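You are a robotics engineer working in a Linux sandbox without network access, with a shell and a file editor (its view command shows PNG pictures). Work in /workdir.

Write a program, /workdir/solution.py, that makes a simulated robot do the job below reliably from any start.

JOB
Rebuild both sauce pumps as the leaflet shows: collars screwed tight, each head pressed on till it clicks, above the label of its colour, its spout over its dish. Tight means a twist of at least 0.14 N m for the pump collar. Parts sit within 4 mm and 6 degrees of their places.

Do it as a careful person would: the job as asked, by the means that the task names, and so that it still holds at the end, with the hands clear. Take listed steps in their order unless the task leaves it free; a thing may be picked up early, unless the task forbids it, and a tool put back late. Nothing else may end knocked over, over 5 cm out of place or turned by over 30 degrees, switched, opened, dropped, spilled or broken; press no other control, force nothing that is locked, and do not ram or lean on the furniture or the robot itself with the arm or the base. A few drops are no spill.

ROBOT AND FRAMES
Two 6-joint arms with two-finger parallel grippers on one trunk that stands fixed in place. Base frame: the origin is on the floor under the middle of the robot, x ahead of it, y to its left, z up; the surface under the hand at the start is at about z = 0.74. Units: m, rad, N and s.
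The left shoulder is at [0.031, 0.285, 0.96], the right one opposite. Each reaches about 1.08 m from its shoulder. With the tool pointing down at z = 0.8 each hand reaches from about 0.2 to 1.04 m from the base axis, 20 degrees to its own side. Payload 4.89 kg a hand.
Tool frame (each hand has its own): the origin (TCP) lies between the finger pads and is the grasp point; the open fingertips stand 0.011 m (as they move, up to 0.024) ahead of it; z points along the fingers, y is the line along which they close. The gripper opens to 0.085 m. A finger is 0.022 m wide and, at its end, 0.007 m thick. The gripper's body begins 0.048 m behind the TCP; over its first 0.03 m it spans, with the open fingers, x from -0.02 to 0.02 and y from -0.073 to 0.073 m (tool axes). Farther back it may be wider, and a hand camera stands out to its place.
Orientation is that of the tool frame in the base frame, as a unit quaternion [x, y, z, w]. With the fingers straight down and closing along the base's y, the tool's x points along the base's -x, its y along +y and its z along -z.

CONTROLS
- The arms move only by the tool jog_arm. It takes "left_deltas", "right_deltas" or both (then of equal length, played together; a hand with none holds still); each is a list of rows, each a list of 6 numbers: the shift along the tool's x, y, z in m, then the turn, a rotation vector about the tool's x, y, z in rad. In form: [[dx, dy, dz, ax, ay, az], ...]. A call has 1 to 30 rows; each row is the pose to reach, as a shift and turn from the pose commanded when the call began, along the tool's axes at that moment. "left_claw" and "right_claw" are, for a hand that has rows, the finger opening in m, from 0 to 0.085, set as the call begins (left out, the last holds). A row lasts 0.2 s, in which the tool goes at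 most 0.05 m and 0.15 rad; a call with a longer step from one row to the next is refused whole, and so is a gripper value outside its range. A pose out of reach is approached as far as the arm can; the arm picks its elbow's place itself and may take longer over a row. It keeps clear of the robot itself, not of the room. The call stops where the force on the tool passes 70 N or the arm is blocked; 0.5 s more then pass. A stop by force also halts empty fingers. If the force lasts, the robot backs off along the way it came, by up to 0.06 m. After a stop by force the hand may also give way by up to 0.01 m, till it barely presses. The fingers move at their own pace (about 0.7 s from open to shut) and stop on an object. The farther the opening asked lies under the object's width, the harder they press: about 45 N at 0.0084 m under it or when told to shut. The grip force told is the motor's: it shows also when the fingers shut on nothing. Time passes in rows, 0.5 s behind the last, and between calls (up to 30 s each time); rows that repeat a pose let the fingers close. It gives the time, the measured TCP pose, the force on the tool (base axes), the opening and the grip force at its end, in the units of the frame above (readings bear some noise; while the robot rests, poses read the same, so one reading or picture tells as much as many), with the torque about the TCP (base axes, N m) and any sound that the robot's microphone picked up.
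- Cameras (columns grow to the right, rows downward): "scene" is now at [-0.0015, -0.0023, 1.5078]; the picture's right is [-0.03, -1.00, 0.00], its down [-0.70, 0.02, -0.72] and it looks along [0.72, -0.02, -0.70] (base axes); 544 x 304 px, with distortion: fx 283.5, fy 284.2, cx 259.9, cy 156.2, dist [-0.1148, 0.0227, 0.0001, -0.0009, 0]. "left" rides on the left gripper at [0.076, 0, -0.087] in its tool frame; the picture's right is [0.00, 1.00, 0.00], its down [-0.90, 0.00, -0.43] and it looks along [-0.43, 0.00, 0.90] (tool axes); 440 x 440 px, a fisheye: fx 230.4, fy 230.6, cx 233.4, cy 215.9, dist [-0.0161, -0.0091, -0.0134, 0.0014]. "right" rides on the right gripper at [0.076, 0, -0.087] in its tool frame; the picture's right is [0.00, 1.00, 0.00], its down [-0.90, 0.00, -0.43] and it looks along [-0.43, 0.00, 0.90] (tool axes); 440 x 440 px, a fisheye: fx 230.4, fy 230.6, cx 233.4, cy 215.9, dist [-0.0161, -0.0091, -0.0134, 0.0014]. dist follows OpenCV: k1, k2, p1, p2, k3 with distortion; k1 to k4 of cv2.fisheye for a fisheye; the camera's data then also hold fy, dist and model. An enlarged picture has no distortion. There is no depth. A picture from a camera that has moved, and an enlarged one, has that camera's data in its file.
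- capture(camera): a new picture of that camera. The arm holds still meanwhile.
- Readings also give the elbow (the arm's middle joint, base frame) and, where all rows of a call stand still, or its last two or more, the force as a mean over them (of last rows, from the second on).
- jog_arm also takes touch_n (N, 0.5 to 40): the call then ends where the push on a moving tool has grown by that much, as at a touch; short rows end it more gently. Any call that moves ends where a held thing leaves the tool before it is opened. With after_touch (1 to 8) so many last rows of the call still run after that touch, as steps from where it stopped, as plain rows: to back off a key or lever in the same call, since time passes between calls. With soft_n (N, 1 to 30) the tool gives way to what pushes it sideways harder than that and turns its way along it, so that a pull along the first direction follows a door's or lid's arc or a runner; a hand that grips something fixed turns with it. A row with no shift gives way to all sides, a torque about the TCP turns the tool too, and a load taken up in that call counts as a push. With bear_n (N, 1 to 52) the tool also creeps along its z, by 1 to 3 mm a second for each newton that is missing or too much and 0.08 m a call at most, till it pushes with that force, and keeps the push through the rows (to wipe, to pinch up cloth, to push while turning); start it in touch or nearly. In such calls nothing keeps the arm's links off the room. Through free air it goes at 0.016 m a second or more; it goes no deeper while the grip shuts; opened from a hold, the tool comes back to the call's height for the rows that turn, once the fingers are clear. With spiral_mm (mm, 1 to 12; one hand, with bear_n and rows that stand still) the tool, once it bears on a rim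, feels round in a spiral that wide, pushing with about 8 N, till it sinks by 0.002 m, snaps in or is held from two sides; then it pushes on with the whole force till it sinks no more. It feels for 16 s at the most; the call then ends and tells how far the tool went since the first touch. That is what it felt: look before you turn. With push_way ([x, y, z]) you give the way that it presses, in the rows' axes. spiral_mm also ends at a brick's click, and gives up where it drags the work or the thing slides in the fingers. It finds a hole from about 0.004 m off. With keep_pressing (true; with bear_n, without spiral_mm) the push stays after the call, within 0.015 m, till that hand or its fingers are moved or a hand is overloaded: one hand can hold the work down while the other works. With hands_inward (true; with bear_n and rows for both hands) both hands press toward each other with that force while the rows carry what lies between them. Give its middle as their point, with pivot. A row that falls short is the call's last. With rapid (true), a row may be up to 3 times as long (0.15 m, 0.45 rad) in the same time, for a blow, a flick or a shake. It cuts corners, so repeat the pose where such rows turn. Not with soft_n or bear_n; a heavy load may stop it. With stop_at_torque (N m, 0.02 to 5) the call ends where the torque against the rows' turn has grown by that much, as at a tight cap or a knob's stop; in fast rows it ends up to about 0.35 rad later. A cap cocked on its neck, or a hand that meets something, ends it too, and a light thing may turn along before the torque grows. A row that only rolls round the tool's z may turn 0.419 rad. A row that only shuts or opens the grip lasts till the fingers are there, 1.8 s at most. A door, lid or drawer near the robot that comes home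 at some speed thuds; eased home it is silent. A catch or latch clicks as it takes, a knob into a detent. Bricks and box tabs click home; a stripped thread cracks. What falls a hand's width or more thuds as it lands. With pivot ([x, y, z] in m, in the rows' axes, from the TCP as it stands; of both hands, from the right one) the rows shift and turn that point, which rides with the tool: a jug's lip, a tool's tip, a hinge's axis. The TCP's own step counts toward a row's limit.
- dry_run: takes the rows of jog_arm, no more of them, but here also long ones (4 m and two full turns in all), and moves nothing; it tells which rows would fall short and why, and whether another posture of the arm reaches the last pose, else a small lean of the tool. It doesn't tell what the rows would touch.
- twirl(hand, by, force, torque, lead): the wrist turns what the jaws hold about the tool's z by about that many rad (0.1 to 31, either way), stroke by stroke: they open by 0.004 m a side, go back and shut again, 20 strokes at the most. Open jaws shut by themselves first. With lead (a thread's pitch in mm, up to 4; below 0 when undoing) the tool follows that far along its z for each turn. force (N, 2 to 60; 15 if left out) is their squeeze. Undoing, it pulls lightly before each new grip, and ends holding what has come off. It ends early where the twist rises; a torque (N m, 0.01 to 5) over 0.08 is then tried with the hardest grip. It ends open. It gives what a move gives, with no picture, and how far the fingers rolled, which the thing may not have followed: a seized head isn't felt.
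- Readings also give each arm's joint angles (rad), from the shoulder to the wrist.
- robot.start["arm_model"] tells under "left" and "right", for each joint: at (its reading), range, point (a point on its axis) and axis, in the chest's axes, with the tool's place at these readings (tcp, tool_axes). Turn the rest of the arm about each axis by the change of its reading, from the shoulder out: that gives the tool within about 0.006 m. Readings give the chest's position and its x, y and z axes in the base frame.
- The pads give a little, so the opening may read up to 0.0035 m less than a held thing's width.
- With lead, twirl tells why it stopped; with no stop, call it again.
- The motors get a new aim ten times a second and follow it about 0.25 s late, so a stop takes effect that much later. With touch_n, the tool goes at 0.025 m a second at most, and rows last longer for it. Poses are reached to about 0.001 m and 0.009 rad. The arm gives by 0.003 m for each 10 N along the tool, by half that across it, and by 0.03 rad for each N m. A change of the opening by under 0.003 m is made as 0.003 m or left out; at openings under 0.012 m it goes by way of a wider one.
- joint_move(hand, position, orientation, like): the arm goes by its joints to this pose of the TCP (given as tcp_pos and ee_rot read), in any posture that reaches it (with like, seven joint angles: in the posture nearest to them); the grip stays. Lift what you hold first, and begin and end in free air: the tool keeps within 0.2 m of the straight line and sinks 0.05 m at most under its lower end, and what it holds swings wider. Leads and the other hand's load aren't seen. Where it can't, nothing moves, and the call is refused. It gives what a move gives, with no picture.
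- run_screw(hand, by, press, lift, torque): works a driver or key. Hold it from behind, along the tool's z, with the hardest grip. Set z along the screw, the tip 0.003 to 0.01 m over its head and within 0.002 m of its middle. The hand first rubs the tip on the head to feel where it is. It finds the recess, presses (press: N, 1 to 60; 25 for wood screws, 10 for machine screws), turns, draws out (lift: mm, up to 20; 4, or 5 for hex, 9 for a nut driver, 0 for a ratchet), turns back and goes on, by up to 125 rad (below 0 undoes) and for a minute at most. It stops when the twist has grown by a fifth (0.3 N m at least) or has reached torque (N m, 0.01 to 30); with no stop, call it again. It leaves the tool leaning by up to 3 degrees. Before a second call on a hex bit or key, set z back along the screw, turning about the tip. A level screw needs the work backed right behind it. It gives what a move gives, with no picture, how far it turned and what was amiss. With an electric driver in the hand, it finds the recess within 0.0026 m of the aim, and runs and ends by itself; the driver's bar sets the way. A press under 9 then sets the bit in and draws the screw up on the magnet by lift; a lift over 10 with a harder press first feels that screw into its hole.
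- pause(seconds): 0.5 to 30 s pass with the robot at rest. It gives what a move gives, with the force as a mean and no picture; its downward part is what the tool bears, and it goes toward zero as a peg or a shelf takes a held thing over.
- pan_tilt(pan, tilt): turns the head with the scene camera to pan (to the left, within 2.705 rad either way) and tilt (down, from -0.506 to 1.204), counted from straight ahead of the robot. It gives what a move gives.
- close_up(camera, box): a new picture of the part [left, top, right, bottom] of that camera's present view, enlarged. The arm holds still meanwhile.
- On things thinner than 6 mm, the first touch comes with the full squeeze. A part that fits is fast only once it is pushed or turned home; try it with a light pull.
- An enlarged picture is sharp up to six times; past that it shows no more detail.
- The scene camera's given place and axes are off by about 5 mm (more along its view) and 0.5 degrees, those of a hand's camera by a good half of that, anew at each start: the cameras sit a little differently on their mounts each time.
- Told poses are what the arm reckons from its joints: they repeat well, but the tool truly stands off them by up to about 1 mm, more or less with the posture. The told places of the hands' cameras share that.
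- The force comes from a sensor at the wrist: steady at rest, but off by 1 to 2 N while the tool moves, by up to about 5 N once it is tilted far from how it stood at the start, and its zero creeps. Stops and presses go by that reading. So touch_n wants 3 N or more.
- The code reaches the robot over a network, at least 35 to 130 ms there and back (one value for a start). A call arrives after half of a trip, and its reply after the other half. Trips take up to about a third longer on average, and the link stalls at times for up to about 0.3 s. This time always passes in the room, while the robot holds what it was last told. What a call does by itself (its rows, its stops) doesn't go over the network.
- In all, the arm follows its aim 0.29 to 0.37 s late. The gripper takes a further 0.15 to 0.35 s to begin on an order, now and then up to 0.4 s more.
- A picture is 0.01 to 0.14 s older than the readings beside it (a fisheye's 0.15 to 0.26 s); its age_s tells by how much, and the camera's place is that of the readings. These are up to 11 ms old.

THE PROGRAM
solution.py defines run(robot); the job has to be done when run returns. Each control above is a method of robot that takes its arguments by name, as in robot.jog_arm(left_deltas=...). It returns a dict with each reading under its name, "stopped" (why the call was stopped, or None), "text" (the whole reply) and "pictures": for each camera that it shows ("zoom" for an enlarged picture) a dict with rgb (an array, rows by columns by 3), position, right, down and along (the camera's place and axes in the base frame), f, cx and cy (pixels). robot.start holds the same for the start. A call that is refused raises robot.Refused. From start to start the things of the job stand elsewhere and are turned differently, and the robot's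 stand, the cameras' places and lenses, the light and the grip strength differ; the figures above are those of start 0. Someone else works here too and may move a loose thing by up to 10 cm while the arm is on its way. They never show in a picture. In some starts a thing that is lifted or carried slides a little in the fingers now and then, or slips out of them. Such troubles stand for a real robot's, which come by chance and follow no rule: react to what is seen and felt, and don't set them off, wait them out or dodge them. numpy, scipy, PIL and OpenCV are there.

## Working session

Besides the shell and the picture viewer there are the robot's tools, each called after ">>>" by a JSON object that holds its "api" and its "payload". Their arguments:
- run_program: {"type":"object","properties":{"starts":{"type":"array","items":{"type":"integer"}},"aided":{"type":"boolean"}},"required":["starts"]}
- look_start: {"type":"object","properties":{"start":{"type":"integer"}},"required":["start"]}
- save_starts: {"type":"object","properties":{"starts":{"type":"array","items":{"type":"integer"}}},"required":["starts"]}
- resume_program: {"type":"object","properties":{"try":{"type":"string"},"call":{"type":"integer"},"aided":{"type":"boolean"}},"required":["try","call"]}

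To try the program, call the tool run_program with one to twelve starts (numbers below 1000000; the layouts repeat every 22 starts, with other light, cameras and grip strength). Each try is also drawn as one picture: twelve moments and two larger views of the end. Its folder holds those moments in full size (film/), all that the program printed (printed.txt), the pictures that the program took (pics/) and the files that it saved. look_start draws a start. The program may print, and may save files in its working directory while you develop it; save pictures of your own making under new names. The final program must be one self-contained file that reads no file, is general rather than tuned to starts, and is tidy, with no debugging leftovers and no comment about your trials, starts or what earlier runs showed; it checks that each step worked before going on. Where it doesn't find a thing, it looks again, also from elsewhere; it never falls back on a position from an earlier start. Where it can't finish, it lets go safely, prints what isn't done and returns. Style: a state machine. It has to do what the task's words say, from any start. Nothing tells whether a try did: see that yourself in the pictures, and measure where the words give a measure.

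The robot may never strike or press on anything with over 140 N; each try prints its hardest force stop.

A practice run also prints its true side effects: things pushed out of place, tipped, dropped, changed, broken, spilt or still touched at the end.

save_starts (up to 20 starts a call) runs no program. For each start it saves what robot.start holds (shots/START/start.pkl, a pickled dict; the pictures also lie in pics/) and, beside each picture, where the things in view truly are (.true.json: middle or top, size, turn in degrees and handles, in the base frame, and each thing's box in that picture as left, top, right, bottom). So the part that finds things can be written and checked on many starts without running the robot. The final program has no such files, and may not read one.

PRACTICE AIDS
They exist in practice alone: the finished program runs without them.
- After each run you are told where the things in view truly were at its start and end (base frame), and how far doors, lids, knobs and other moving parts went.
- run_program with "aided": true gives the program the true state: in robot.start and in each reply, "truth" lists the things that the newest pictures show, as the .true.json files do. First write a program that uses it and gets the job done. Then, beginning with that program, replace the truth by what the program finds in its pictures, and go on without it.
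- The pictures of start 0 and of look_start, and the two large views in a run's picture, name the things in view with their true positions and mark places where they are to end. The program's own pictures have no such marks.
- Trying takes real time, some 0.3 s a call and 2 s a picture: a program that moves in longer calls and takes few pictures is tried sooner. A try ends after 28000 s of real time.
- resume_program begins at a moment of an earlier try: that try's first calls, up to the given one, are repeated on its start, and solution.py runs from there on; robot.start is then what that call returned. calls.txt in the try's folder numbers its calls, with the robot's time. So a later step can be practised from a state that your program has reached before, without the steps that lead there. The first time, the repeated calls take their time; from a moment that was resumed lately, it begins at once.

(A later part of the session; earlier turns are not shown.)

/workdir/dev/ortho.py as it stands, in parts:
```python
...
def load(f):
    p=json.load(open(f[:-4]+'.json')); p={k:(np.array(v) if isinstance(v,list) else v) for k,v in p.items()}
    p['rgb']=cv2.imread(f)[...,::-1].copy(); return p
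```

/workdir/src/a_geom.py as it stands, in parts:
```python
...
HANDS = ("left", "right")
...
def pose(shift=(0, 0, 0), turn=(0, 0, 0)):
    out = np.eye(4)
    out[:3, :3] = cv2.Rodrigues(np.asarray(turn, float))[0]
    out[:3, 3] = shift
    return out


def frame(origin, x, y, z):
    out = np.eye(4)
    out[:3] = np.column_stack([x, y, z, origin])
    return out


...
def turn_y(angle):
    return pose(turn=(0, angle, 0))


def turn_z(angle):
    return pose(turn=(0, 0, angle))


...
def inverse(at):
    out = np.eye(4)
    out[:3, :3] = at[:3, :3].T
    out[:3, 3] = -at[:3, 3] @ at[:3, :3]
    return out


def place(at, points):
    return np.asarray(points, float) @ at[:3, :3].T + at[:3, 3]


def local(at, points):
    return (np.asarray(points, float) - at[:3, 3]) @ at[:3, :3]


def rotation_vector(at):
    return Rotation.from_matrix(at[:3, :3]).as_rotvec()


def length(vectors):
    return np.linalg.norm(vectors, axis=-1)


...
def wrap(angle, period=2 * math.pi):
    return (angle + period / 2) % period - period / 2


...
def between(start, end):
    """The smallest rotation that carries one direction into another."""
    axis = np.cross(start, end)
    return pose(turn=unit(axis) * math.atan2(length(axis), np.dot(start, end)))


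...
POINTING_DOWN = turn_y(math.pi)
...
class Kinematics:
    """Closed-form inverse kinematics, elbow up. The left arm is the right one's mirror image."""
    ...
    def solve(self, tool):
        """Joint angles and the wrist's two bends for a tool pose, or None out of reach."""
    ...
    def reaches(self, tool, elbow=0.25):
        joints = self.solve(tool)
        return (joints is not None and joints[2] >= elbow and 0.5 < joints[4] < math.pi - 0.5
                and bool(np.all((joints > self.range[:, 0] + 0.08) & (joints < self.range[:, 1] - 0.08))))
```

```bash
cd /workdir
python3 - <<'EOF'
import sys,pickle; sys.path[:0]=['/workdir/src','/workdir']
from a_geom import *
np.set_printoptions(suppress=True,precision=4,linewidth=200)
for i in range(0,20,2):
    s=pickle.load(open(f'/workdir/shots/{i}/start.pkl','rb'))
    for h in HANDS:
        C=np.array(s['chest axes']).T
        R=C@np.array(s['arm_model'][h]['tool_axes']).T
        p=s['pictures'][h]
        T=np.eye(4);T[:3,:3]=R;T[:3,3]=s[h+'_tcp_pos']
        M=inverse(T)@frame(p['position'],p['right'],p['down'],p['along'])
        print(i,h[0],M[:3,3],M[:3,0],M[:3,2],p['f'],p['cx'],p['cy'],p['dist'],p['rgb'].shape,s[h+'_grip_width'], s[h+'_tcp_pos'])
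EOF
```

```text
0 l [ 0.0752  0.0007 -0.0863] [-0.0004  1.      0.0003] [-0.4297 -0.0005  0.903 ] 230.4 233.4 215.9 [-0.0161 -0.0091 -0.0134  0.0014] (440, 440, 3) 0.0851 [0.5296, 0.1829, 1.082]
0 r [ 0.0758  0.0005 -0.0858] [-0.0005  1.      0.0006] [-0.4298 -0.0007  0.9029] 230.4 233.4 215.9 [-0.0161 -0.0091 -0.0134  0.0014] (440, 440, 3) 0.0851 [0.6088, -0.2769, 1.0617]
2 l [ 0.0752  0.0007 -0.0864] [-0.0005  1.      0.0001] [-0.4298 -0.0004  0.903 ] 230.4 233.4 215.9 [-0.0161 -0.0091 -0.0134  0.0014] (440, 440, 3) 0.0851 [0.6273, 0.3067, 1.0665]
2 r [ 0.076   0.0006 -0.086 ] [-0.0003  1.      0.0001] [-0.4299 -0.0002  0.9029] 230.4 233.4 215.9 [-0.0161 -0.0091 -0.0134  0.0014] (440, 440, 3) 0.0851 [0.6141, -0.2318, 1.0773]
4 l [ 0.0749  0.0007 -0.0865] [-0.0011  1.      0.0008] [-0.4303 -0.0011  0.9027] 230.4 233.4 215.9 [-0.0161 -0.0091 -0.0134  0.0014] (440, 440, 3) 0.0853 [0.6335, 0.3842, 1.1039]
4 r [ 0.076   0.0006 -0.086 ] [-0.0006  1.      0.0009] [-0.4303 -0.001   0.9027] 230.4 233.4 215.9 [-0.0161 -0.0091 -0.0134  0.0014] (440, 440, 3) 0.0853 [0.5154, -0.2206, 1.0946]
6 l [ 0.0752  0.0008 -0.0864] [ 0.0012  1.     -0.0013] [-0.4299  0.0017  0.9029] 230.4 233.4 215.9 [-0.0161 -0.0091 -0.0134  0.0014] (440, 440, 3) 0.0852 [0.6875, 0.2601, 1.0208]
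6 r [ 0.076   0.0005 -0.0857] [ 0.0012  1.     -0.0013] [-0.4295  0.0016  0.9031] 230.4 233.4 215.9 [-0.0161 -0.0091 -0.0134  0.0014] (440, 440, 3) 0.0852 [0.5977, -0.2078, 1.1086]
8 l [ 0.0751  0.0009 -0.0867] [-0.0008  1.     -0.0005] [-0.4308  0.0001  0.9024] 230.4 233.4 215.9 [-0.0161 -0.0091 -0.0134  0.0014] (440, 440, 3) 0.0851 [0.5309, 0.1814, 1.0179]
8 r [ 0.0758  0.0005 -0.0859] [-0.0006  1.     -0.0004] [-0.4307  0.0001  0.9025] 230.4 233.4 215.9 [-0.0161 -0.0091 -0.0134  0.0014] (440, 440, 3) 0.0851 [0.6414, -0.2922, 1.1073]
10 l [ 0.0751  0.0007 -0.0863] [-0.0016  1.      0.0008] [-0.4305 -0.0014  0.9026] 230.4 233.4 215.9 [-0.0161 -0.0091 -0.0134  0.0014] (440, 440, 3) 0.0853 [0.5589, 0.2582, 1.0628]
10 r [ 0.0759  0.0004 -0.086 ] [-0.0015  1.      0.0009] [-0.4305 -0.0014  0.9026] 230.4 233.4 215.9 [-0.0161 -0.0091 -0.0134  0.0014] (440, 440, 3) 0.0853 [0.5312, -0.1788, 1.0266]
12 l [ 0.0751  0.0011 -0.0862] [-0.0002  1.      0.0004] [-0.4303 -0.0005  0.9026] 230.4 233.4 215.9 [-0.0161 -0.0091 -0.0134  0.0014] (440, 440, 3) 0.0852 [0.5399, 0.1509, 1.0985]
12 r [ 0.0758  0.0006 -0.0859] [-0.0005  1.      0.0005] [-0.4305 -0.0006  0.9026] 230.4 233.4 215.9 [-0.0161 -0.0091 -0.0134  0.0014] (440, 440, 3) 0.0852 [0.6615, -0.397, 1.042]
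14 l [ 0.0751  0.0008 -0.0861] [-0.0012  1.     -0.0003] [-0.4287 -0.0003  0.9035] 230.4 233.4 215.9 [-0.0161 -0.0091 -0.0134  0.0014] (440, 440, 3) 0.0852 [0.5507, 0.1034, 1.1104]
14 r [ 0.0761  0.0006 -0.0856] [-0.0013  1.     -0.0003] [-0.4288 -0.0003  0.9034] 230.4 233.4 215.9 [-0.0161 -0.0091 -0.0134  0.0014] (440, 440, 3) 0.0852 [0.5746, -0.4508, 1.0717]
16 l [ 0.0751  0.0009 -0.0865] [-0.0005  1.      0.0007] [-0.4306 -0.0009  0.9026] 230.4 233.4 215.9 [-0.0161 -0.0091 -0.0134  0.0014] (440, 440, 3) 0.0852 [0.6427, 0.2493, 1.0754]
16 r [ 0.0758  0.0006 -0.0855] [-0.0008  1.      0.0009] [-0.4308 -0.0011  0.9024] 230.4 233.4 215.9 [-0.0161 -0.0091 -0.0134  0.0014] (440, 440, 3) 0.0852 [0.5311, -0.2717, 1.0925]
18 l [ 0.0753  0.0008 -0.0865] [-0.0006  1.      0.0022] [-0.4305 -0.0023  0.9026] 230.4 233.4 215.9 [-0.0161 -0.0091 -0.0134  0.0014] (440, 440, 3) 0.0853 [0.5225, 0.2012, 1.0475]
18 r [ 0.0759  0.0007 -0.0859] [-0.0009  1.      0.002 ] [-0.4304 -0.0022  0.9027] 230.4 233.4 215.9 [-0.0161 -0.0091 -0.0134  0.0014] (440, 440, 3) 0.0853 [0.4879, -0.2763, 1.1088]
```

```bash
cd /workdir; python3 - <<'EOF'
import sys,pickle; sys.path[:0]=['/workdir/src','/workdir']
from a_geom import *
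np.set_printoptions(suppress=True,precision=4,linewidth=200)
D=pickle.load(open('/workdir/runs/005_start1/ex2.pkl','rb'))
for p in D[:15]:
        s=p['last'];h=p['hand']
        T=np.eye(4);T[:3,:3]=Rotation.from_quat(s[h+'_ee_rot']).as_matrix();T[:3,3]=s[h+'_tcp_pos']
        C=frame(p['position'],p['right'],p['down'],p['along'])
        M=inverse(T)@C
        a=math.asin(0.43)
        R=C[:3,:3]@np.array([[0,1,0],[-math.cos(a),0,-math.sin(a)],[-math.sin(a),0,math.cos(a)]])
        print(h[0],M[:3,3],M[:3,0],M[:3,2],R.T@(C[:3,3]-T[:3,3]),np.round(p['box'],1),p['f'],p['cx'],p['cy'])
EOF
```

```text
r [ 0.0759  0.0003 -0.0857] [-0.0012  1.     -0.0015] [-0.4291  0.0008  0.9032] [ 0.076   0.0003 -0.0856] [110.8  93.2 355.8 338.2] 325.0 220.1 220.2
r [ 0.0756  0.0006 -0.0859] [-0.0021  1.0001 -0.0019] [-0.4291  0.0009  0.9033] [ 0.0757  0.0007 -0.0858] [111.3  93.7 356.  338.4] 325.8 219.2 219.4
r [ 0.076   0.0005 -0.0856] [-0.0007  1.     -0.001 ] [-0.4309  0.0007  0.9024] [ 0.0759  0.0005 -0.0857] [111.5  94.  355.7 338.2] 326.7 219.3 219.3
r [ 0.0759  0.0008 -0.0856] [-0.0014  1.     -0.0004] [-0.4285 -0.0001  0.9035] [ 0.0761  0.0007 -0.0855] [110.   92.8 355.1 337.8] 324.5 221.8 221.2
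r [ 0.076   0.0005 -0.0861] [-0.0003  1.     -0.0013] [-0.4294  0.0011  0.9032] [ 0.076   0.0006 -0.086 ] [111.3  92.5 356.6 337.8] 324.1 218.5 221.6
r [ 0.0757  0.0003 -0.0855] [-0.0019  1.      0.0006] [-0.4309 -0.0012  0.9024] [ 0.0756  0.0002 -0.0856] [110.7  93.8 355.7 338.7] 325.0 220.3 219.0
r [ 0.0763  0.0004 -0.0857] [-0.002   1.      0.0005] [-0.4308 -0.0013  0.9025] [ 0.0762  0.0002 -0.0858] [111.1  93.2 356.  338.1] 325.2 219.4 220.4
r [ 0.076   0.0006 -0.0858] [-0.0017  1.      0.0001] [-0.4289 -0.0008  0.9035] [ 0.0761  0.0005 -0.0857] [110.6  93.7 355.4 338.5] 325.5 220.8 219.3
r [ 0.0761  0.0006 -0.0854] [-0.003  1.     0.   ] [-0.43   -0.0013  0.9028] [ 0.0761  0.0003 -0.0854] [118.7 100.8 348.3 330.3] 359.4 219.5 220.6
r [ 0.0757  0.0006 -0.0859] [-0.0022  1.     -0.0002] [-0.4294 -0.0007  0.9031] [ 0.0758  0.0004 -0.0858] [176.2 157.7 291.5 272.9] 839.9 218.1 222.2
r [ 0.0757  0.0008 -0.0861] [-0.0013  1.     -0.0021] [-0.4287  0.0013  0.9035] [ 0.0759  0.0008 -0.0859] [131.2 112.3 338.4 319.4] 416.0 216.3 219.9
r [ 0.076   0.0002 -0.0857] [-0.0008  1.     -0.0028] [-0.4309  0.0022  0.9024] [ 0.0759  0.0003 -0.0858] [129.4 112.2 336.8 319.6] 415.8 220.5 219.8
l [ 0.0752  0.0006 -0.0867] [-0.0011  1.     -0.0015] [-0.4293  0.0009  0.9032] [ 0.0753  0.0006 -0.0866] [129.3 112.5 336.6 319.9] 416.0 220.9 219.0
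l [ 0.0753  0.0008 -0.0864] [-0.0021  1.     -0.0026] [-0.431   0.0014  0.9024] [ 0.0752  0.0008 -0.0865] [130.1 112.1 337.5 319.4] 415.8 218.8 220.2
r [ 0.0762  0.0005 -0.0859] [-0.0022  1.      0.0017] [-0.4307 -0.0024  0.9025] [ 0.0761  0.0002 -0.086 ] [165.6 149.6 297.2 281.3] 724.6 226.8 221.5
```

```bash
cd /workdir; cat > dev/rig0.py <<'EOF'
import time,pickle
CAMERA_PITCH = math.asin(0.43)
MOUNT = pose((0.076,0,-0.087))@frame((0,0,0),(0,1,0),(-math.cos(CAMERA_PITCH),0,-0.43),(-0.43,0,math.cos(CAMERA_PITCH)))
class Rig0:
    def __init__(s,robot):
        s.robot=robot; s.reading=robot.start
        s.kin={h:Kinematics(robot.start['arm_model'][h],np.array(robot.start['chest position'])) for h in HANDS}
        s.aim={h:s.tool(h) for h in HANDS}; s.out=[]
    def tool(s,h):
        T=np.eye(4);T[:3,:3]=Rotation.from_quat(s.reading[h+'_ee_rot']).as_matrix();T[:3,3]=s.reading[h+'_tcp_pos'];return T
    def line(s,h,a,b,step,astep):
        k=s.kin[h]; sw=between(a[:3,2],b[:3,2]); tv=rotation_vector(sw)
        c=sw@a; c[:3,3]=b[:3,3]
        j0=k.solve(a)[5]; roll=k.solve(b)[5]-(j0+wrap(k.solve(c)[5]-j0))
        n=max(1,math.ceil(max(length(b[:3,3]-a[:3,3])/step,math.hypot(length(tv),roll)/astep)))
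        out=[]
        for t in np.arange(1,n+1)/n:
            c=pose(turn=tv*t)@a@turn_z(roll*t); c[:3,3]=a[:3,3]*(1-t)+b[:3,3]*t; out.append(c)
        return out
    def move(s,goals,step=0.045,astep=0.14,hold=1,claw=None,**kw):
        P={h:s.line(h,s.aim[h],g,step,astep) for h,g in goals.items()}
        n=max(map(len,P.values()))+hold
        for i in range(0,n,30):
            a={}
            for h,p in P.items():
                p=(p+[p[-1]]*n)[i:min(n,i+30)]
                a[h+'_deltas']=[[float(v) for v in np.r_[d[:3,3],rotation_vector(d)]] for d in (inverse(s.aim[h])@q for q in p)]
                s.aim[h]=p[-1]
                if claw is not None: a[h+'_claw']=claw
            s.reading=s.robot.jog_arm(**a,**kw)
            if s.reading['stopped'] or 'reach' in s.reading['text']: print('!!',s.reading['text'][-300:])
        return s.reading
    def err(s,h):
        d=inverse(s.aim[h])@s.tool(h); return np.round(d[:3,3]*1000,1),np.round(rotation_vector(d)*1000,1)
    def zoom(s,h,P,rad,name,box=None):
        if box is None:
            p=local(s.tool(h)@MOUNT,P); c=s.robot.start['pictures'][h]
            r=math.hypot(p[0],p[1]); t=math.atan2(r,p[2]); u=np.array([c['cx'],c['cy']])+c['f']*t*p[:2]/(r+1e-9)
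            w=c['f']*math.atan(rad/length(p))*0.9
            box=[float(np.clip(v,0,440)) for v in (u[0]-w,u[1]-w,u[0]+w,u[1]+w)]
        r=s.robot.close_up(camera=h,box=box)
        z=r['pictures']['zoom']; z.update(name=name,hand=h,box=box,tool=s.tool(h),opening=s.reading[h+'_grip_width'],truth=r.get('truth'))
        s.out.append(z)
def look_pose(target,distance,azimuth,slant,ahead=math.radians(15)):
    base=pose(target)@turn_z(azimuth)
    cam=place(base,[-distance*math.sin(slant),0,distance*math.cos(slant)])
    T=turn_z(azimuth)@turn_y(-(slant+ahead-CAMERA_PITCH))@POINTING_DOWN
    T[:3,3]=cam-T[:3,:3]@MOUNT[:3,3]
    return T
EOF
cat > dev/ex6.py <<'EOF'
def run(robot):
    t0=time.time()
    g=Rig0(robot)
    def fingers():
        for h in HANDS:
            g.zoom(h,None,0,'fingerL',[85,235,205,355]); g.zoom(h,None,0,'fingerR',[260,235,380,355]); g.zoom(h,None,0,'fingers',[110,230,355,435])
    ys=[0.62,0.44,0.26,0.08]
    stops=[(0.69,0.39,10,y) for y in ys]+[(0.99,0.44,30,y) for y in ys[::-1]]
    for i,(x,d,sl,y) in enumerate(stops):
        P={'left':np.array([x,y,0.74]),'right':np.array([x,y-0.70,0.74])}
        g.move({h:look_pose(P[h],d,0,math.radians(sl)) for h in HANDS},step=0.07,astep=0.25,rapid=True)
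        print(i,round(time.time()-t0,1),g.reading['time_s'],g.err('left'),g.err('right'))
        for h in HANDS: g.zoom(h,P[h],0.21,'survey')
        if i==1: fingers()
    if ROLL:
        T=[t for z in g.out for t in z['truth'] if t['name'] in('drip dish','pump collar')]
        for h,sg in(('left',1),('right',-1)):
            o='right' if h=='left' else 'left'
            g.move({o:pose((0.55,-sg*0.6,1.1))@POINTING_DOWN},step=0.07,astep=0.25,rapid=True)
            t=min(T,key=lambda t:length(np.array(t['centre'][:2])-[0.62,sg*0.25]))
            c=np.array(t['centre'])+[0,0,0.008]
            g.move({h:pose((c[0],c[1],1.05))@POINTING_DOWN},step=0.07,astep=0.25,rapid=True)
            for z,yaws in((1.05,(0,-2.1,2.1)),(0.90,(2.1,0,-2.1))):
                for yaw in yaws:
                    g.move({h:pose((c[0],c[1],z))@turn_z(yaw)@POINTING_DOWN},step=0.07,astep=0.4,rapid=True,hold=2)
                    print(h,round(time.time()-t0,1),g.reading['time_s'],g.err(h))
                    g.zoom(h,c,0.045,'roll '+t['name'])
            g.move({h:pose((c[0]-0.03,c[1]+0.09,0.95))@POINTING_DOWN},step=0.07,astep=0.4,rapid=True,hold=2)
            g.zoom(h,c,0.045,'roll '+t['name'])
            g.move({h:pose((c[0]-0.03,c[1]-0.09,0.95))@POINTING_DOWN},step=0.07,astep=0.4,rapid=True,hold=2)
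            g.zoom(h,c,0.045,'roll '+t['name'])
            g.move({h:pose((c[0],c[1],1.05))@POINTING_DOWN},step=0.07,astep=0.25,rapid=True)
        for d in ([0.0005,0,0],[0.0005,0,0],[0,0.0005,0],[0,0.0005,0],[-0.001,0,0],[0,0,0.001],[0,0,0],[0,-0.001,0],[0.002,0,0],[0,0,0]):
            g.move({h:g.aim[h]@pose(d)}); print(d,g.err(h))
    print('wall',t0,time.time())
    pickle.dump(g.out,open('views.pkl','wb'))
EOF
(cat src/a_geom.py dev/rig0.py dev/ex6.py; echo "ROLL=True") > solution.py
```

```text
(no output)
```

>>> {"api": "run_program", "payload": {"starts": [1,2,5,6], "aided": true}}

```text
start 1: the program ran to its end; ended at 77 s after 78 calls; force stops 0; side effects: none; picture: runs/009_start1/film.png
truly, at the start (base frame, m): twin pump stand middle [0.802, -0.141, 0.792], turned -85.0 degrees; pump lid middle [0.864, 0.089, 0.753], turned 79.0 degrees; pump barrel middle [0.997, 0.254, 0.801], turned 33.0 degrees; valve ball middle [0.925, 0.272, 0.748], turned -168.0 degrees; pump spring middle [0.741, 0.199, 0.773], turned -4.0 degrees; pump piston middle [0.635, 0.171, 0.784], turned -14.0 degrees; drip dish middle [0.632, -0.178, 0.748], turned -28.0 degrees; pump lid middle [0.897, -0.375, 0.753], turned 24.0 degrees; pump barrel middle [1.027, -0.426, 0.801], turned -20.0 degrees; valve ball middle [0.793, -0.335, 0.748], turned -150.0 degrees; pump spring middle [0.843, -0.58, 0.765], turned 130.0 degrees; pump piston middle [0.706, -0.582, 0.785], turned 141.0 degrees; drip dish middle [0.629, 0.018, 0.748], turned -167.0 degrees; pump collar middle [0.88, 0.344, 0.748], turned 131.0 degrees; cream pump head middle [0.725, 0.347, 0.763], turned -154.0 degrees; pump collar middle [0.712, -0.342, 0.748], turned -177.0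 degrees
truly, at the end (base frame, m): twin pump stand middle [0.802, -0.141, 0.792], turned -85.0 degrees; pump lid middle [0.864, 0.089, 0.753], turned 79.0 degrees; pump barrel middle [0.997, 0.254, 0.801], turned 33.0 degrees; valve ball middle [0.925, 0.272, 0.748], turned -168.0 degrees; pump spring middle [0.741, 0.199, 0.773], turned -4.0 degrees; pump piston middle [0.635, 0.171, 0.784], turned -14.0 degrees; drip dish middle [0.632, -0.178, 0.748], turned -28.0 degrees; pump lid middle [0.897, -0.375, 0.753], turned 24.0 degrees; pump barrel middle [1.027, -0.426, 0.801], turned -20.0 degrees; valve ball middle [0.793, -0.335, 0.748], turned -150.0 degrees; pump spring middle [0.843, -0.58, 0.765], turned 130.0 degrees; pump piston middle [0.706, -0.582, 0.785], turned 141.0 degrees; drip dish middle [0.629, 0.018, 0.748], turned -167.0 degrees; pump collar middle [0.88, 0.344, 0.748], turned 131.0 degrees; cream pump head middle [0.725, 0.347, 0.763], turned -154.0 degrees; pump collar middle [0.712, -0.342, 0.748], turned -177.0 degrees
ay([0.2, 1.1, 0.1]), array([ 0.3, -0.9,  2. ]))
left 22.4 24.7 (array([ 0.4,  0.2, -0.1]), array([ 2., -4., -2.]))
left 24.0 27.2 (array([-0.3,  0.1, -0.1]), array([ 2.5, -3.7,  1.2]))
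left 25.2 28.7 (array([-0.3,  0.1, -0.2]), array([ 2.5, -3.7,  1.2]))
left 26.6 30.6 (array([-0.2, -0.1,  0. ]), array([ 2.5, -3.7,  1.2]))
!! ght_joint angles: [-0.613, 0.037, 0.0, 1.642, 1.676, 1.567, -0.616]
right_elbow: [0.0769, -0.423, 1.3852]
left joints allow a turn about the tool's z of: [6.109, 0.0]
chest position: [0.0001, 0.0, 0.9601]
chest axes: [[1.0, 0.0, 0.0], [0.0, 1.0, 0.0], [0.0, 0.0, 1.0]]
head pan, tilt: [-0.094, 0.761]
left 27.7 31.9 (array([ 1. , -0.3, -0.2]), array([   0. ,   -0. , 1559.5]))
left 28.9 33.6 (array([3. , 0.1, 0.3]), array([  -7.6,   -4.5, 1568.1]))
!! gles: [-0.613, 0.037, 0.0, 1.642, 1.676, 1.567, -0.616]
right_elbow: [0.0769, -0.423, 1.3852]
left joints allow a turn about the tool's z of: [6.109, 0.0]
chest position: [-0.0, 0.0, 0.9601]
chest axes: [[1.0, 0.0001, 0.0001], [-0.0001, 1.0, 0.0], [-0.0001, 0.0, 1.0]]
head pan, tilt: [-0.094, 0.761]
!! angles: [-0.613, 0.037, 0.0, 1.642, 1.676, 1.567, -0.616]
right_elbow: [0.0769, -0.423, 1.3852]
left joints allow a turn about the tool's z of: [4.712, -1.222]
chest position: [0.0001, 0.0, 0.9601]
chest axes: [[1.0, 0.0, 0.0001], [0.0, 1.0, 0.0], [-0.0001, 0.0, 1.0]]
head pan, tilt: [-0.094, 0.761]
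right 36.8 46.7 (array([-0.1,  0.3,  0. ]), array([-4.,  2., -2.]))
right 38.5 49.2 (array([0.4, 0.1, 0. ]), array([-1. ,  1.7,  1.6]))
right 40.6 52.7 (array([-0.1, -0.3,  0. ]), array([ 0.7, -2.7,  1.2]))
right 42.1 54.6 (array([-0.5,  0.2, -0.2]), array([ 0.7, -2.7,  2.9]))
right 43.8 57.1 (array([-0.7,  0.4, -0.4]), array([ 0., -2.,  0.]))
right 45.4 59.6 (array([0.6, 0.6, 0.2]), array([ 1. , -1.7,  3.3]))
[0.0005, 0, 0] (array([-0.2, -0.4, -0.1]), array([-0., -2., -2.]))
[0.0005, 0, 0] (array([ 0.3,  0.2, -0.3]), array([-0., -2., -4.]))
[0, 0.0005, 0] (array([ 0.3, -0.4, -0.3]), array([-0., -2., -2.]))
[0, 0.0005, 0] (array([ 0. , -0.1, -0.1]), array([-0., -2., -4.]))
[-0.001, 0, 0] (array([ 0.2, -0.3, -0.1]), array([-0., -2., -2.]))
[0, 0, 0.001] (array([ 0. , -0.3, -0.2]), array([-0., -2., -2.]))
[0, 0, 0] (array([ 0.1, -0.3, -0.3]), array([-0., -2., -2.]))
[0, -0.001, 0] (array([ 0. , -0.2, -0.1]), array([-2., -2., -2.]))
[0.002, 0, 0] (array([ 0.2,  0.2, -0.2]), array([-0., -2., -4.]))
[0, 0, 0] (array([ 0.1,  0.1, -0.2]), array([-0., -2., -2.]))
wall 1798836788.880282 1798836845.8338485

start 2: the program ran to its end; ended at 72 s after 78 calls; force stops 0; side effects: none; picture: runs/009_start2/film.png
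truly, at the start (base frame, m): twin pump stand middle [0.878, 0.039, 0.792], turned 85.0 degrees; pump lid middle [0.849, 0.256, 0.753], turned -89.0 degrees; pump barrel middle [1.018, 0.355, 0.801], turned -37.0 degrees; valve ball middle [0.679, 0.186, 0.748], turned -158.0 degrees; pump spring middle [0.674, 0.312, 0.751], turned 149.0 degrees; pump piston middle [1.01, 0.198, 0.784], turned 115.0 degrees; drip dish middle [0.697, 0.132, 0.748], turned -4.0 degrees; pump lid middle [0.936, -0.188, 0.753], turned 31.0 degrees; pump barrel middle [0.898, -0.423, 0.801], turned -17.0 degrees; valve ball middle [0.74, -0.157, 0.748], turned 72.0 degrees; pump spring middle [0.631, -0.177, 0.765], turned 73.0 degrees; pump piston middle [0.972, -0.328, 0.785], turned 91.0 degrees; drip dish middle [0.811, -0.151, 0.748], turned 178.0 degrees; pump collar middle [0.672, 0.259, 0.748], turned -151.0 degrees; cream pump head middle [0.738, 0.511, 0.763], turned 120.0 degrees; pump collar middle [0.651, -0.041, 0.748], turned -131.0 degrees
truly, at the end (base frame, m): twin pump stand middle [0.878, 0.039, 0.792], turned 85.0 degrees; pump lid middle [0.849, 0.256, 0.753], turned -89.0 degrees; pump barrel middle [1.018, 0.355, 0.801], turned -37.0 degrees; valve ball middle [0.679, 0.186, 0.748], turned -158.0 degrees; pump spring middle [0.674, 0.312, 0.751], turned 149.0 degrees; pump piston middle [1.01, 0.198, 0.784], turned 115.0 degrees; drip dish middle [0.697, 0.132, 0.748], turned -4.0 degrees; pump lid middle [0.936, -0.188, 0.753], turned 31.0 degrees; pump barrel middle [0.898, -0.423, 0.801], turned -17.0 degrees; valve ball middle [0.74, -0.157, 0.748], turned 72.0 degrees; pump spring middle [0.631, -0.177, 0.765], turned 73.0 degrees; pump piston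 middle [0.972, -0.328, 0.785], turned 91.0 degrees; drip dish middle [0.811, -0.151, 0.748], turned 178.0 degrees; pump collar middle [0.672, 0.259, 0.748], turned -151.0 degrees; cream pump head middle [0.738, 0.511, 0.763], turned 120.0 degrees; pump collar middle [0.651, -0.041, 0.748], turned -131.0 degrees

head pan, tilt: [0.065, 0.784]
!! right_joint angles: [-0.611, 0.033, 0.0, 1.648, 1.682, 1.573, -0.611]
right_elbow: [0.075, -0.422, 1.3851]
left joints allow a turn about the tool's z of: [6.109, 0.0]
chest position: [-0.0, -0.0001, 0.96]
chest axes: [[1.0, 0.0, 0.0], [0.0, 1.0, 0.0], [0.0, 0.0, 1.0]]
head pan, tilt: [0.065, 0.784]
!! oint angles: [-0.611, 0.033, 0.0, 1.648, 1.682, 1.573, -0.611]
right_elbow: [0.075, -0.422, 1.3851]
left joints allow a turn about the tool's z of: [5.934, 0.0]
chest position: [-0.0, -0.0001, 0.96]
chest axes: [[1.0, -0.0001, 0.0], [0.0001, 1.0, 0.0], [0.0, 0.0, 1.0]]
head pan, tilt: [0.065, 0.784]
right 35.4 43.2 (array([0. , 0.1, 0.1]), array([ 2., -4.,  0.]))
right 37.2 45.7 (array([ 0.1, -0.1,  0.1]), array([-4.5, -0.3, -1.2]))
right 39.5 49.2 (array([-0.2, -0.1,  0. ]), array([-1.7,  1. ,  1.2]))
!! ar as the arm can: row 1 (row 1: the arm would meet the other arm; short by 0.018 m and 0.0 rad)
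right joints allow a turn about the tool's z of: [4.712, 0.0]
chest position: [0.0001, -0.0001, 0.96]
chest axes: [[1.0, 0.0, -0.0001], [0.0, 1.0, 0.0], [0.0001, 0.0, 1.0]]
head pan, tilt: [0.065, 0.784]
right 40.5 50.3 (array([  -0.4,   -0.3, -117. ]), array([-1.7,  1. ,  3.9]))
right 42.2 52.8 (array([  -0. ,    0.5, -117.2]), array([4., 0., 0.]))
right 44.1 55.3 (array([   0.5,   -0.3, -117.5]), array([-1.7, -1. , -1.2]))
!! ed as far as the arm can: row 1 (row 1: the arm would meet the other arm; short by 0.018 m and 0.349 rad)
right joints allow a turn about the tool's z of: [0.524, 0.0]
chest position: [-0.0, -0.0001, 0.96]
chest axes: [[1.0, 0.0, 0.0], [0.0, 1.0, 0.0], [0.0, 0.0, 1.0]]
head pan, tilt: [0.065, 0.784]
[0.0005, 0, 0] (array([ 92.5,  19.4, -67.1]), array([   0. ,   -2.4, 2098.8]))
[0.0005, 0, 0] (array([ 91.9,  20.6, -67.3]), array([   0. ,   -2.4, 2098.8]))
[0, 0.0005, 0] (array([ 91.1,  20.3, -67.1]), array([   0. ,   -2.4, 2098.8]))
[0, 0.0005, 0] (array([ 91. ,  18.8, -67. ]), array([   0. ,   -2.4, 2098.8]))
[-0.001, 0, 0] (array([ 92. ,  18.8, -67. ]), array([   0. ,   -2.4, 2098.8]))
[0, 0, 0.001] (array([ 92. ,  18.1, -67.3]), array([   0. ,   -2.4, 2098.8]))
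[0, 0, 0] (array([ 92. ,  18.2, -67.2]), array([   0. ,   -2.4, 2098.8]))
[0, -0.001, 0] (array([ 93. ,  20.2, -67.5]), array([   0. ,   -2.4, 2098.8]))
[0.002, 0, 0] (array([ 90.2,  21.2, -67.1]), array([   0. ,   -2.4, 2098.8]))
[0, 0, 0] (array([ 90.2,  21.2, -67.1]), array([   0. ,   -2.4, 2098.8]))
wall 1798836788.731709 1798836845.1028082

start 5: the program ran to its end; ended at 71 s after 78 calls; force stops 0; side effects: none; picture: runs/009_start5/film.png
truly, at the start (base frame, m): twin pump stand middle [0.828, 0.036, 0.792], turned -97.0 degrees; pump lid middle [0.86, 0.28, 0.753], turned -89.0 degrees; pump barrel middle [0.948, 0.421, 0.801], turned 97.0 degrees; pump spring middle [0.689, 0.295, 0.765], turned 103.0 degrees; pump piston middle [0.82, 0.533, 0.749], turned -3.0 degrees; drip dish middle [0.637, 0.124, 0.748], turned 142.0 degrees; pump lid middle [1.02, -0.244, 0.753], turned -74.0 degrees; pump barrel middle [0.77, -0.13, 0.801], turned 10.0 degrees; pump spring middle [0.842, -0.247, 0.773], turned -58.0 degrees; pump piston middle [0.624, -0.229, 0.785], turned -27.0 degrees; drip dish middle [0.761, -0.219, 0.748], turned 34.0 degrees; pump collar middle [0.743, 0.233, 0.748], turned -162.0 degrees; cream pump head middle [0.631, 0.392, 0.763], turned -21.0 degrees; pump collar middle [0.647, -0.008, 0.748], turned 41.0 degrees; red pump head middle [0.719, -0.251, 0.771], turned -100.0 degrees
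truly, at the end (base frame, m): twin pump stand middle [0.828, 0.036, 0.792], turned -97.0 degrees; pump lid middle [0.86, 0.28, 0.753], turned -89.0 degrees; pump barrel middle [0.948, 0.421, 0.801], turned 97.0 degrees; pump spring middle [0.689, 0.295, 0.765], turned 103.0 degrees; pump piston middle [0.82, 0.533, 0.749], turned -3.0 degrees; drip dish middle [0.637, 0.124, 0.748], turned 142.0 degrees; pump lid middle [1.02, -0.244, 0.753], turned -74.0 degrees; pump barrel middle [0.77, -0.13, 0.801], turned 10.0 degrees; pump spring middle [0.842, -0.247, 0.773], turned -58.0 degrees; pump piston middle [0.624, -0.229, 0.785], turned -27.0 degrees; drip dish middle [0.761, -0.219, 0.748], turned 34.0 degrees; pump collar middle [0.743, 0.233, 0.748], turned -162.0 degrees; cream pump head middle [0.631, 0.392, 0.763], turned -21.0 degrees; pump collar middle [0.647, -0.008, 0.748], turned 41.0 degrees; red pump head middle [0.719, -0.251, 0.771], turned -100.0 degrees
  0.3, -149.8]), array([4.700e+00, 1.200e+00, 1.418e+03]))
!! joint angles: [-0.609, 0.035, 0.0, 1.644, 1.679, 1.576, -0.611]
right_elbow: [0.076, -0.4231, 1.3849]
left joints allow a turn about the tool's z of: [0.0, -6.109]
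chest position: [0.0001, -0.0001, 0.9601]
chest axes: [[1.0, 0.0, 0.0], [0.0, 1.0, 0.0], [0.0, 0.0, 1.0]]
head pan, tilt: [0.136, 0.752]
left 26.8 28.1 (array([   0.9,    2.9, -149.8]), array([   3.7,   -2.6, -289.5]))
left 29.0 31.9 (array([   2.7,    0.3, -149.8]), array([   1.3,   -4.3, -291.6]))
!! nt angles: [-0.609, 0.035, 0.0, 1.644, 1.679, 1.576, -0.609]
right_elbow: [0.076, -0.4231, 1.3849]
left joints allow a turn about the tool's z of: [6.109, 0.0]
chest position: [0.0, -0.0001, 0.9601]
chest axes: [[1.0, 0.0001, 0.0], [-0.0001, 1.0, 0.0], [0.0, 0.0, 1.0]]
head pan, tilt: [0.136, 0.752]
!! _joint angles: [-0.609, 0.035, 0.0, 1.644, 1.679, 1.576, -0.609]
right_elbow: [0.076, -0.4231, 1.3849]
left joints allow a turn about the tool's z of: [6.109, 0.0]
chest position: [0.0001, -0.0001, 0.9601]
chest axes: [[1.0, 0.0, 0.0], [0.0, 1.0, 0.0], [0.0, 0.0, 1.0]]
head pan, tilt: [0.136, 0.752]
!!  [-0.609, 0.035, 0.0, 1.644, 1.679, 1.576, -0.609]
right_elbow: [0.076, -0.4231, 1.3849]
left joints allow a turn about the tool's z of: [5.934, 0.0]
chest position: [0.0003, -0.0001, 0.9601]
chest axes: [[1.0, -0.0001, -0.0002], [0.0001, 1.0, 0.0], [0.0002, 0.0, 1.0]]
head pan, tilt: [0.136, 0.752]
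right 35.4 41.4 (array([0.4, 0.6, 0.6]), array([4., 2., 0.]))
right 37.2 43.8 (array([ 0.4, -0.7,  0.6]), array([ 3. , -5.2, -1.2]))
right 39.4 47.2 (array([-0.3,  0.2,  0.3]), array([-1.7,  1. , -1.6]))
right 40.8 49.1 (array([-0. ,  0.2,  0.4]), array([-1.7,  1. ,  1.2]))
right 42.7 51.5 (array([ 0.4, -0.1,  0.3]), array([-0., -2., -4.]))
right 44.4 54.0 (array([-0.2, -0.3,  0.3]), array([ 1. , -1.7, -3.9]))
[0.0005, 0, 0] (array([-0.5,  0.3,  0.5]), array([0., 0., 0.]))
[0.0005, 0, 0] (array([0.2, 0.1, 0.5]), array([0., 0., 0.]))
[0, 0.0005, 0] (array([0.2, 0.5, 0.3]), array([0., 0., 0.]))
[0, 0.0005, 0] (array([ 0.2, -0.1,  0.3]), array([0., 0., 0.]))
[-0.001, 0, 0] (array([0.1, 0.4, 0.6]), array([0., 0., 0.]))
[0, 0, 0.001] (array([0.3, 0.3, 0.3]), array([0., 0., 0.]))
[0, 0, 0] (array([0.4, 0.3, 0.3]), array([0., 0., 0.]))
[0, -0.001, 0] (array([0.1, 0.2, 0.5]), array([0., 0., 0.]))
[0.002, 0, 0] (array([0.3, 0. , 0.4]), array([0., 0., 0.]))
[0, 0, 0] (array([0.3, 0.1, 0.5]), array([0., 0., 0.]))
wall 1798836788.7811894 1798836845.4010334

start 6: the program ran to its end; ended at 73 s after 78 calls; force stops 0; side effects: none; picture: runs/009_start6/film.png
truly, at the start (base frame, m): twin pump stand middle [0.843, 0.04, 0.792], turned -95.0 degrees; pump lid middle [0.85, 0.27, 0.753], turned -96.0 degrees; pump barrel middle [0.627, 0.08, 0.801], turned -60.0 degrees; valve ball middle [0.633, 0.179, 0.748], turned -90.0 degrees; pump spring middle [1.077, 0.211, 0.765], turned -66.0 degrees; pump piston middle [0.76, 0.519, 0.784], turned 174.0 degrees; drip dish middle [0.573, 0.256, 0.748], turned 60.0 degrees; pump lid middle [0.962, -0.182, 0.753], turned -6.0 degrees; pump barrel middle [0.626, -0.262, 0.801], turned -27.0 degrees;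 valve ball middle [0.648, -0.119, 0.748], turned 63.0 degrees; pump spring middle [1.039, -0.344, 0.765], turned 40.0 degrees; pump piston middle [0.934, -0.417, 0.785], turned 172.0 degrees; drip dish middle [0.638, -0.008, 0.748], turned -115.0 degrees; pump collar middle [0.67, 0.285, 0.748], turned -41.0 degrees; cream pump head middle [0.621, 0.399, 0.753], turned -85.0 degrees; pump collar middle [0.86, -0.125, 0.748], turned -162.0 degrees
truly, at the end (base frame, m): twin pump stand middle [0.843, 0.04, 0.792], turned -95.0 degrees; pump lid middle [0.85, 0.27, 0.753], turned -96.0 degrees; pump barrel middle [0.627, 0.08, 0.801], turned -60.0 degrees; valve ball middle [0.633, 0.179, 0.748], turned -90.0 degrees; pump spring middle [1.077, 0.211, 0.765], turned -66.0 degrees; pump piston middle [0.76, 0.519, 0.784], turned 174.0 degrees; drip dish middle [0.573, 0.256, 0.748], turned 60.0 degrees; pump lid middle [0.962, -0.182, 0.753], turned -6.0 degrees; pump barrel middle [0.626, -0.262, 0.801], turned -27.0 degrees; valve ball middle [0.648, -0.119, 0.748], turned 63.0 degrees; pump spring middle [1.039, -0.344, 0.765], turned 40.0 degrees; pump piston middle [0.934, -0.417, 0.785], turned 172.0 degrees; drip dish middle [0.638, -0.008, 0.748], turned -115.0 degrees; pump collar middle [0.67, 0.285, 0.748], turned -41.0 degrees; cream pump head middle [0.621, 0.399, 0.753], turned -85.0 degrees; pump collar middle [0.86, -0.125, 0.748], turned -162.0 degrees
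z of: [0.0, -6.109]
chest position: [0.0001, 0.0001, 0.9601]
chest axes: [[1.0, 0.0, 0.0], [0.0, 1.0, 0.0], [0.0, 0.0, 1.0]]
head pan, tilt: [-0.007, 0.796]
left 24.2 25.8 (array([ 0.9, -1.5, -0.1]), array([   -5.5,    -3.6, -2937. ]))
!! _joint angles: [-0.611, 0.033, 0.0, 1.648, 1.682, 1.573, -0.609]
right_elbow: [0.076, -0.4221, 1.385]
left joints allow a turn about the tool's z of: [0.0, -6.109]
chest position: [0.0001, 0.0001, 0.9601]
chest axes: [[1.0, 0.0, 0.0], [0.0, 1.0, 0.0], [0.0, 0.0, 1.0]]
head pan, tilt: [-0.007, 0.796]
left 25.1 26.8 (array([  -1.5,   -0.3, -150.1]), array([   4.6,   -1.7, 1468.8]))
!! _joint angles: [-0.611, 0.033, 0.0, 1.648, 1.682, 1.573, -0.609]
right_elbow: [0.076, -0.4221, 1.385]
left joints allow a turn about the tool's z of: [0.0, -6.109]
chest position: [0.0001, 0.0001, 0.9601]
chest axes: [[1.0, 0.0, 0.0], [0.0, 1.0, 0.0], [0.0, 0.0, 1.0]]
head pan, tilt: [-0.007, 0.796]
left 26.1 27.8 (array([   0.3,    2.8, -148.7]), array([   9.8,   -2.8, -174. ]))
left 28.2 31.6 (array([   2.9,    0.7, -149.5]), array([  -1.9,   -8.7, -170.5]))
!!  angles: [-0.611, 0.033, 0.0, 1.648, 1.682, 1.573, -0.609]
right_elbow: [0.076, -0.4221, 1.385]
left joints allow a turn about the tool's z of: [6.109, 0.0]
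chest position: [0.0001, 0.0001, 0.9601]
chest axes: [[1.0, 0.0001, 0.0], [-0.0001, 1.0, 0.0], [0.0, 0.0, 1.0]]
head pan, tilt: [-0.007, 0.796]
right 36.0 44.2 (array([0.2, 0.4, 0.3]), array([2., 0., 0.]))
right 37.5 46.6 (array([ 0.2, -0.2,  0.4]), array([-4.7,  4.2,  1.6]))
right 39.5 50.0 (array([-0.4,  0.1,  0.3]), array([-2. , -3.5, -1.6]))
right 40.9 51.8 (array([-0.1, -0.3,  0.3]), array([-0. , -0. ,  1.2]))
right 42.5 54.2 (array([-0.2,  0.1,  0.2]), array([2., 0., 2.]))
right 44.3 56.6 (array([0.2, 0.1, 0. ]), array([ 3.7, -2.5, -1.2]))
[0.0005, 0, 0] (array([-0.1, -0.1,  0. ]), array([-0.,  0., -2.]))
[0.0005, 0, 0] (array([-0.5, -0.1,  0. ]), array([-0.,  0., -2.]))
[0, 0.0005, 0] (array([-0.6, -0.6,  0. ]), array([-0.,  0., -2.]))
[0, 0.0005, 0] (array([-0.4,  0.1,  0. ]), array([-0.,  0., -2.]))
[-0.001, 0, 0] (array([-0.4, -0.2,  0.2]), array([-0.,  0., -2.]))
[0, 0, 0.001] (array([-0.5, -0.2,  0.1]), array([-0.,  0., -2.]))
[0, 0, 0] (array([-0.5, -0.2,  0.1]), array([-0.,  0., -2.]))
[0, -0.001, 0] (array([-0.6,  0.1,  0. ]), array([-0.,  0., -2.]))
[0.002, 0, 0] (array([-0.6,  0.1, -0.2]), array([-0.,  0., -2.]))
[0, 0, 0] (array([-0.6,  0.1, -0.2]), array([-0.,  0., -2.]))
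wall 1798836788.817571 1798836845.04544
```

```bash
cd /workdir
python3 - <<'EOF'
s=open('dev/rig0.py').read()
s=s.replace("roll=k.solve(b)[5]-(j0+wrap(k.solve(c)[5]-j0))","roll=(k.solve(b)[5]-(j0+wrap(k.solve(c)[5]-j0)))*k.mirror[1]")
s=s.replace("print('!!',s.reading['text'][-300:])","print('!!',s.reading['stopped'],[l[:150] for l in s.reading['text'].split('\\n') if 'reach' in l])")
open('dev/rig0.py','w').write(s)
s=open('dev/ex6.py').read()
s=s.replace("        print(i,round(time.time()-t0,1),g.reading['time_s'],g.err('left'),g.err('right'))\n","")
s=s.replace("                    print(h,round(time.time()-t0,1),g.reading['time_s'],g.err(h))\n","")
a=s.index("        for d in ([0.0005"); b=s.index("    print('wall'")
s=s[:a]+'''            allt={(t['name'],tuple(t['centre'])):t for z in g.out for t in z['truth']}
            for t in sorted(allt.values(),key=lambda t:t['centre'][0]):
                c=np.array(t['centre'])
                if c[1]*sg<0 or (c[1]==0 and sg<0): continue
                rad=max(t['size'])*0.55+0.015
                dist=max(0.24,rad*2.0)
                d=c-g.kin[h].base; az=math.atan2(d[1],d[0])
                for sl in range(20,70,5):
                    L=look_pose(c,dist,az,math.radians(sl),math.radians(5))
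                    L[2,3]=max(L[2,3],0.91)
                    if g.kin[h].reaches(L,0.4): break
                g.move({h:L},step=0.07,astep=0.3,rapid=True,hold=2)
                g.zoom(h,c,rad,'close '+t['name']); g.out[-1]['target']=t
            g.move({h:pose((0.6,sg*0.4,1.05))@POINTING_DOWN},step=0.07,astep=0.25,rapid=True)
'''+s[b:]
s=s.replace("print('wall',t0,time.time())","print('wall',round(time.time()-t0))")
open('dev/ex6.py','w').write(s)
EOF
(cat src/a_geom.py dev/rig0.py dev/ex6.py; echo "ROLL=True") > solution.py
```

```text
(no output)
```

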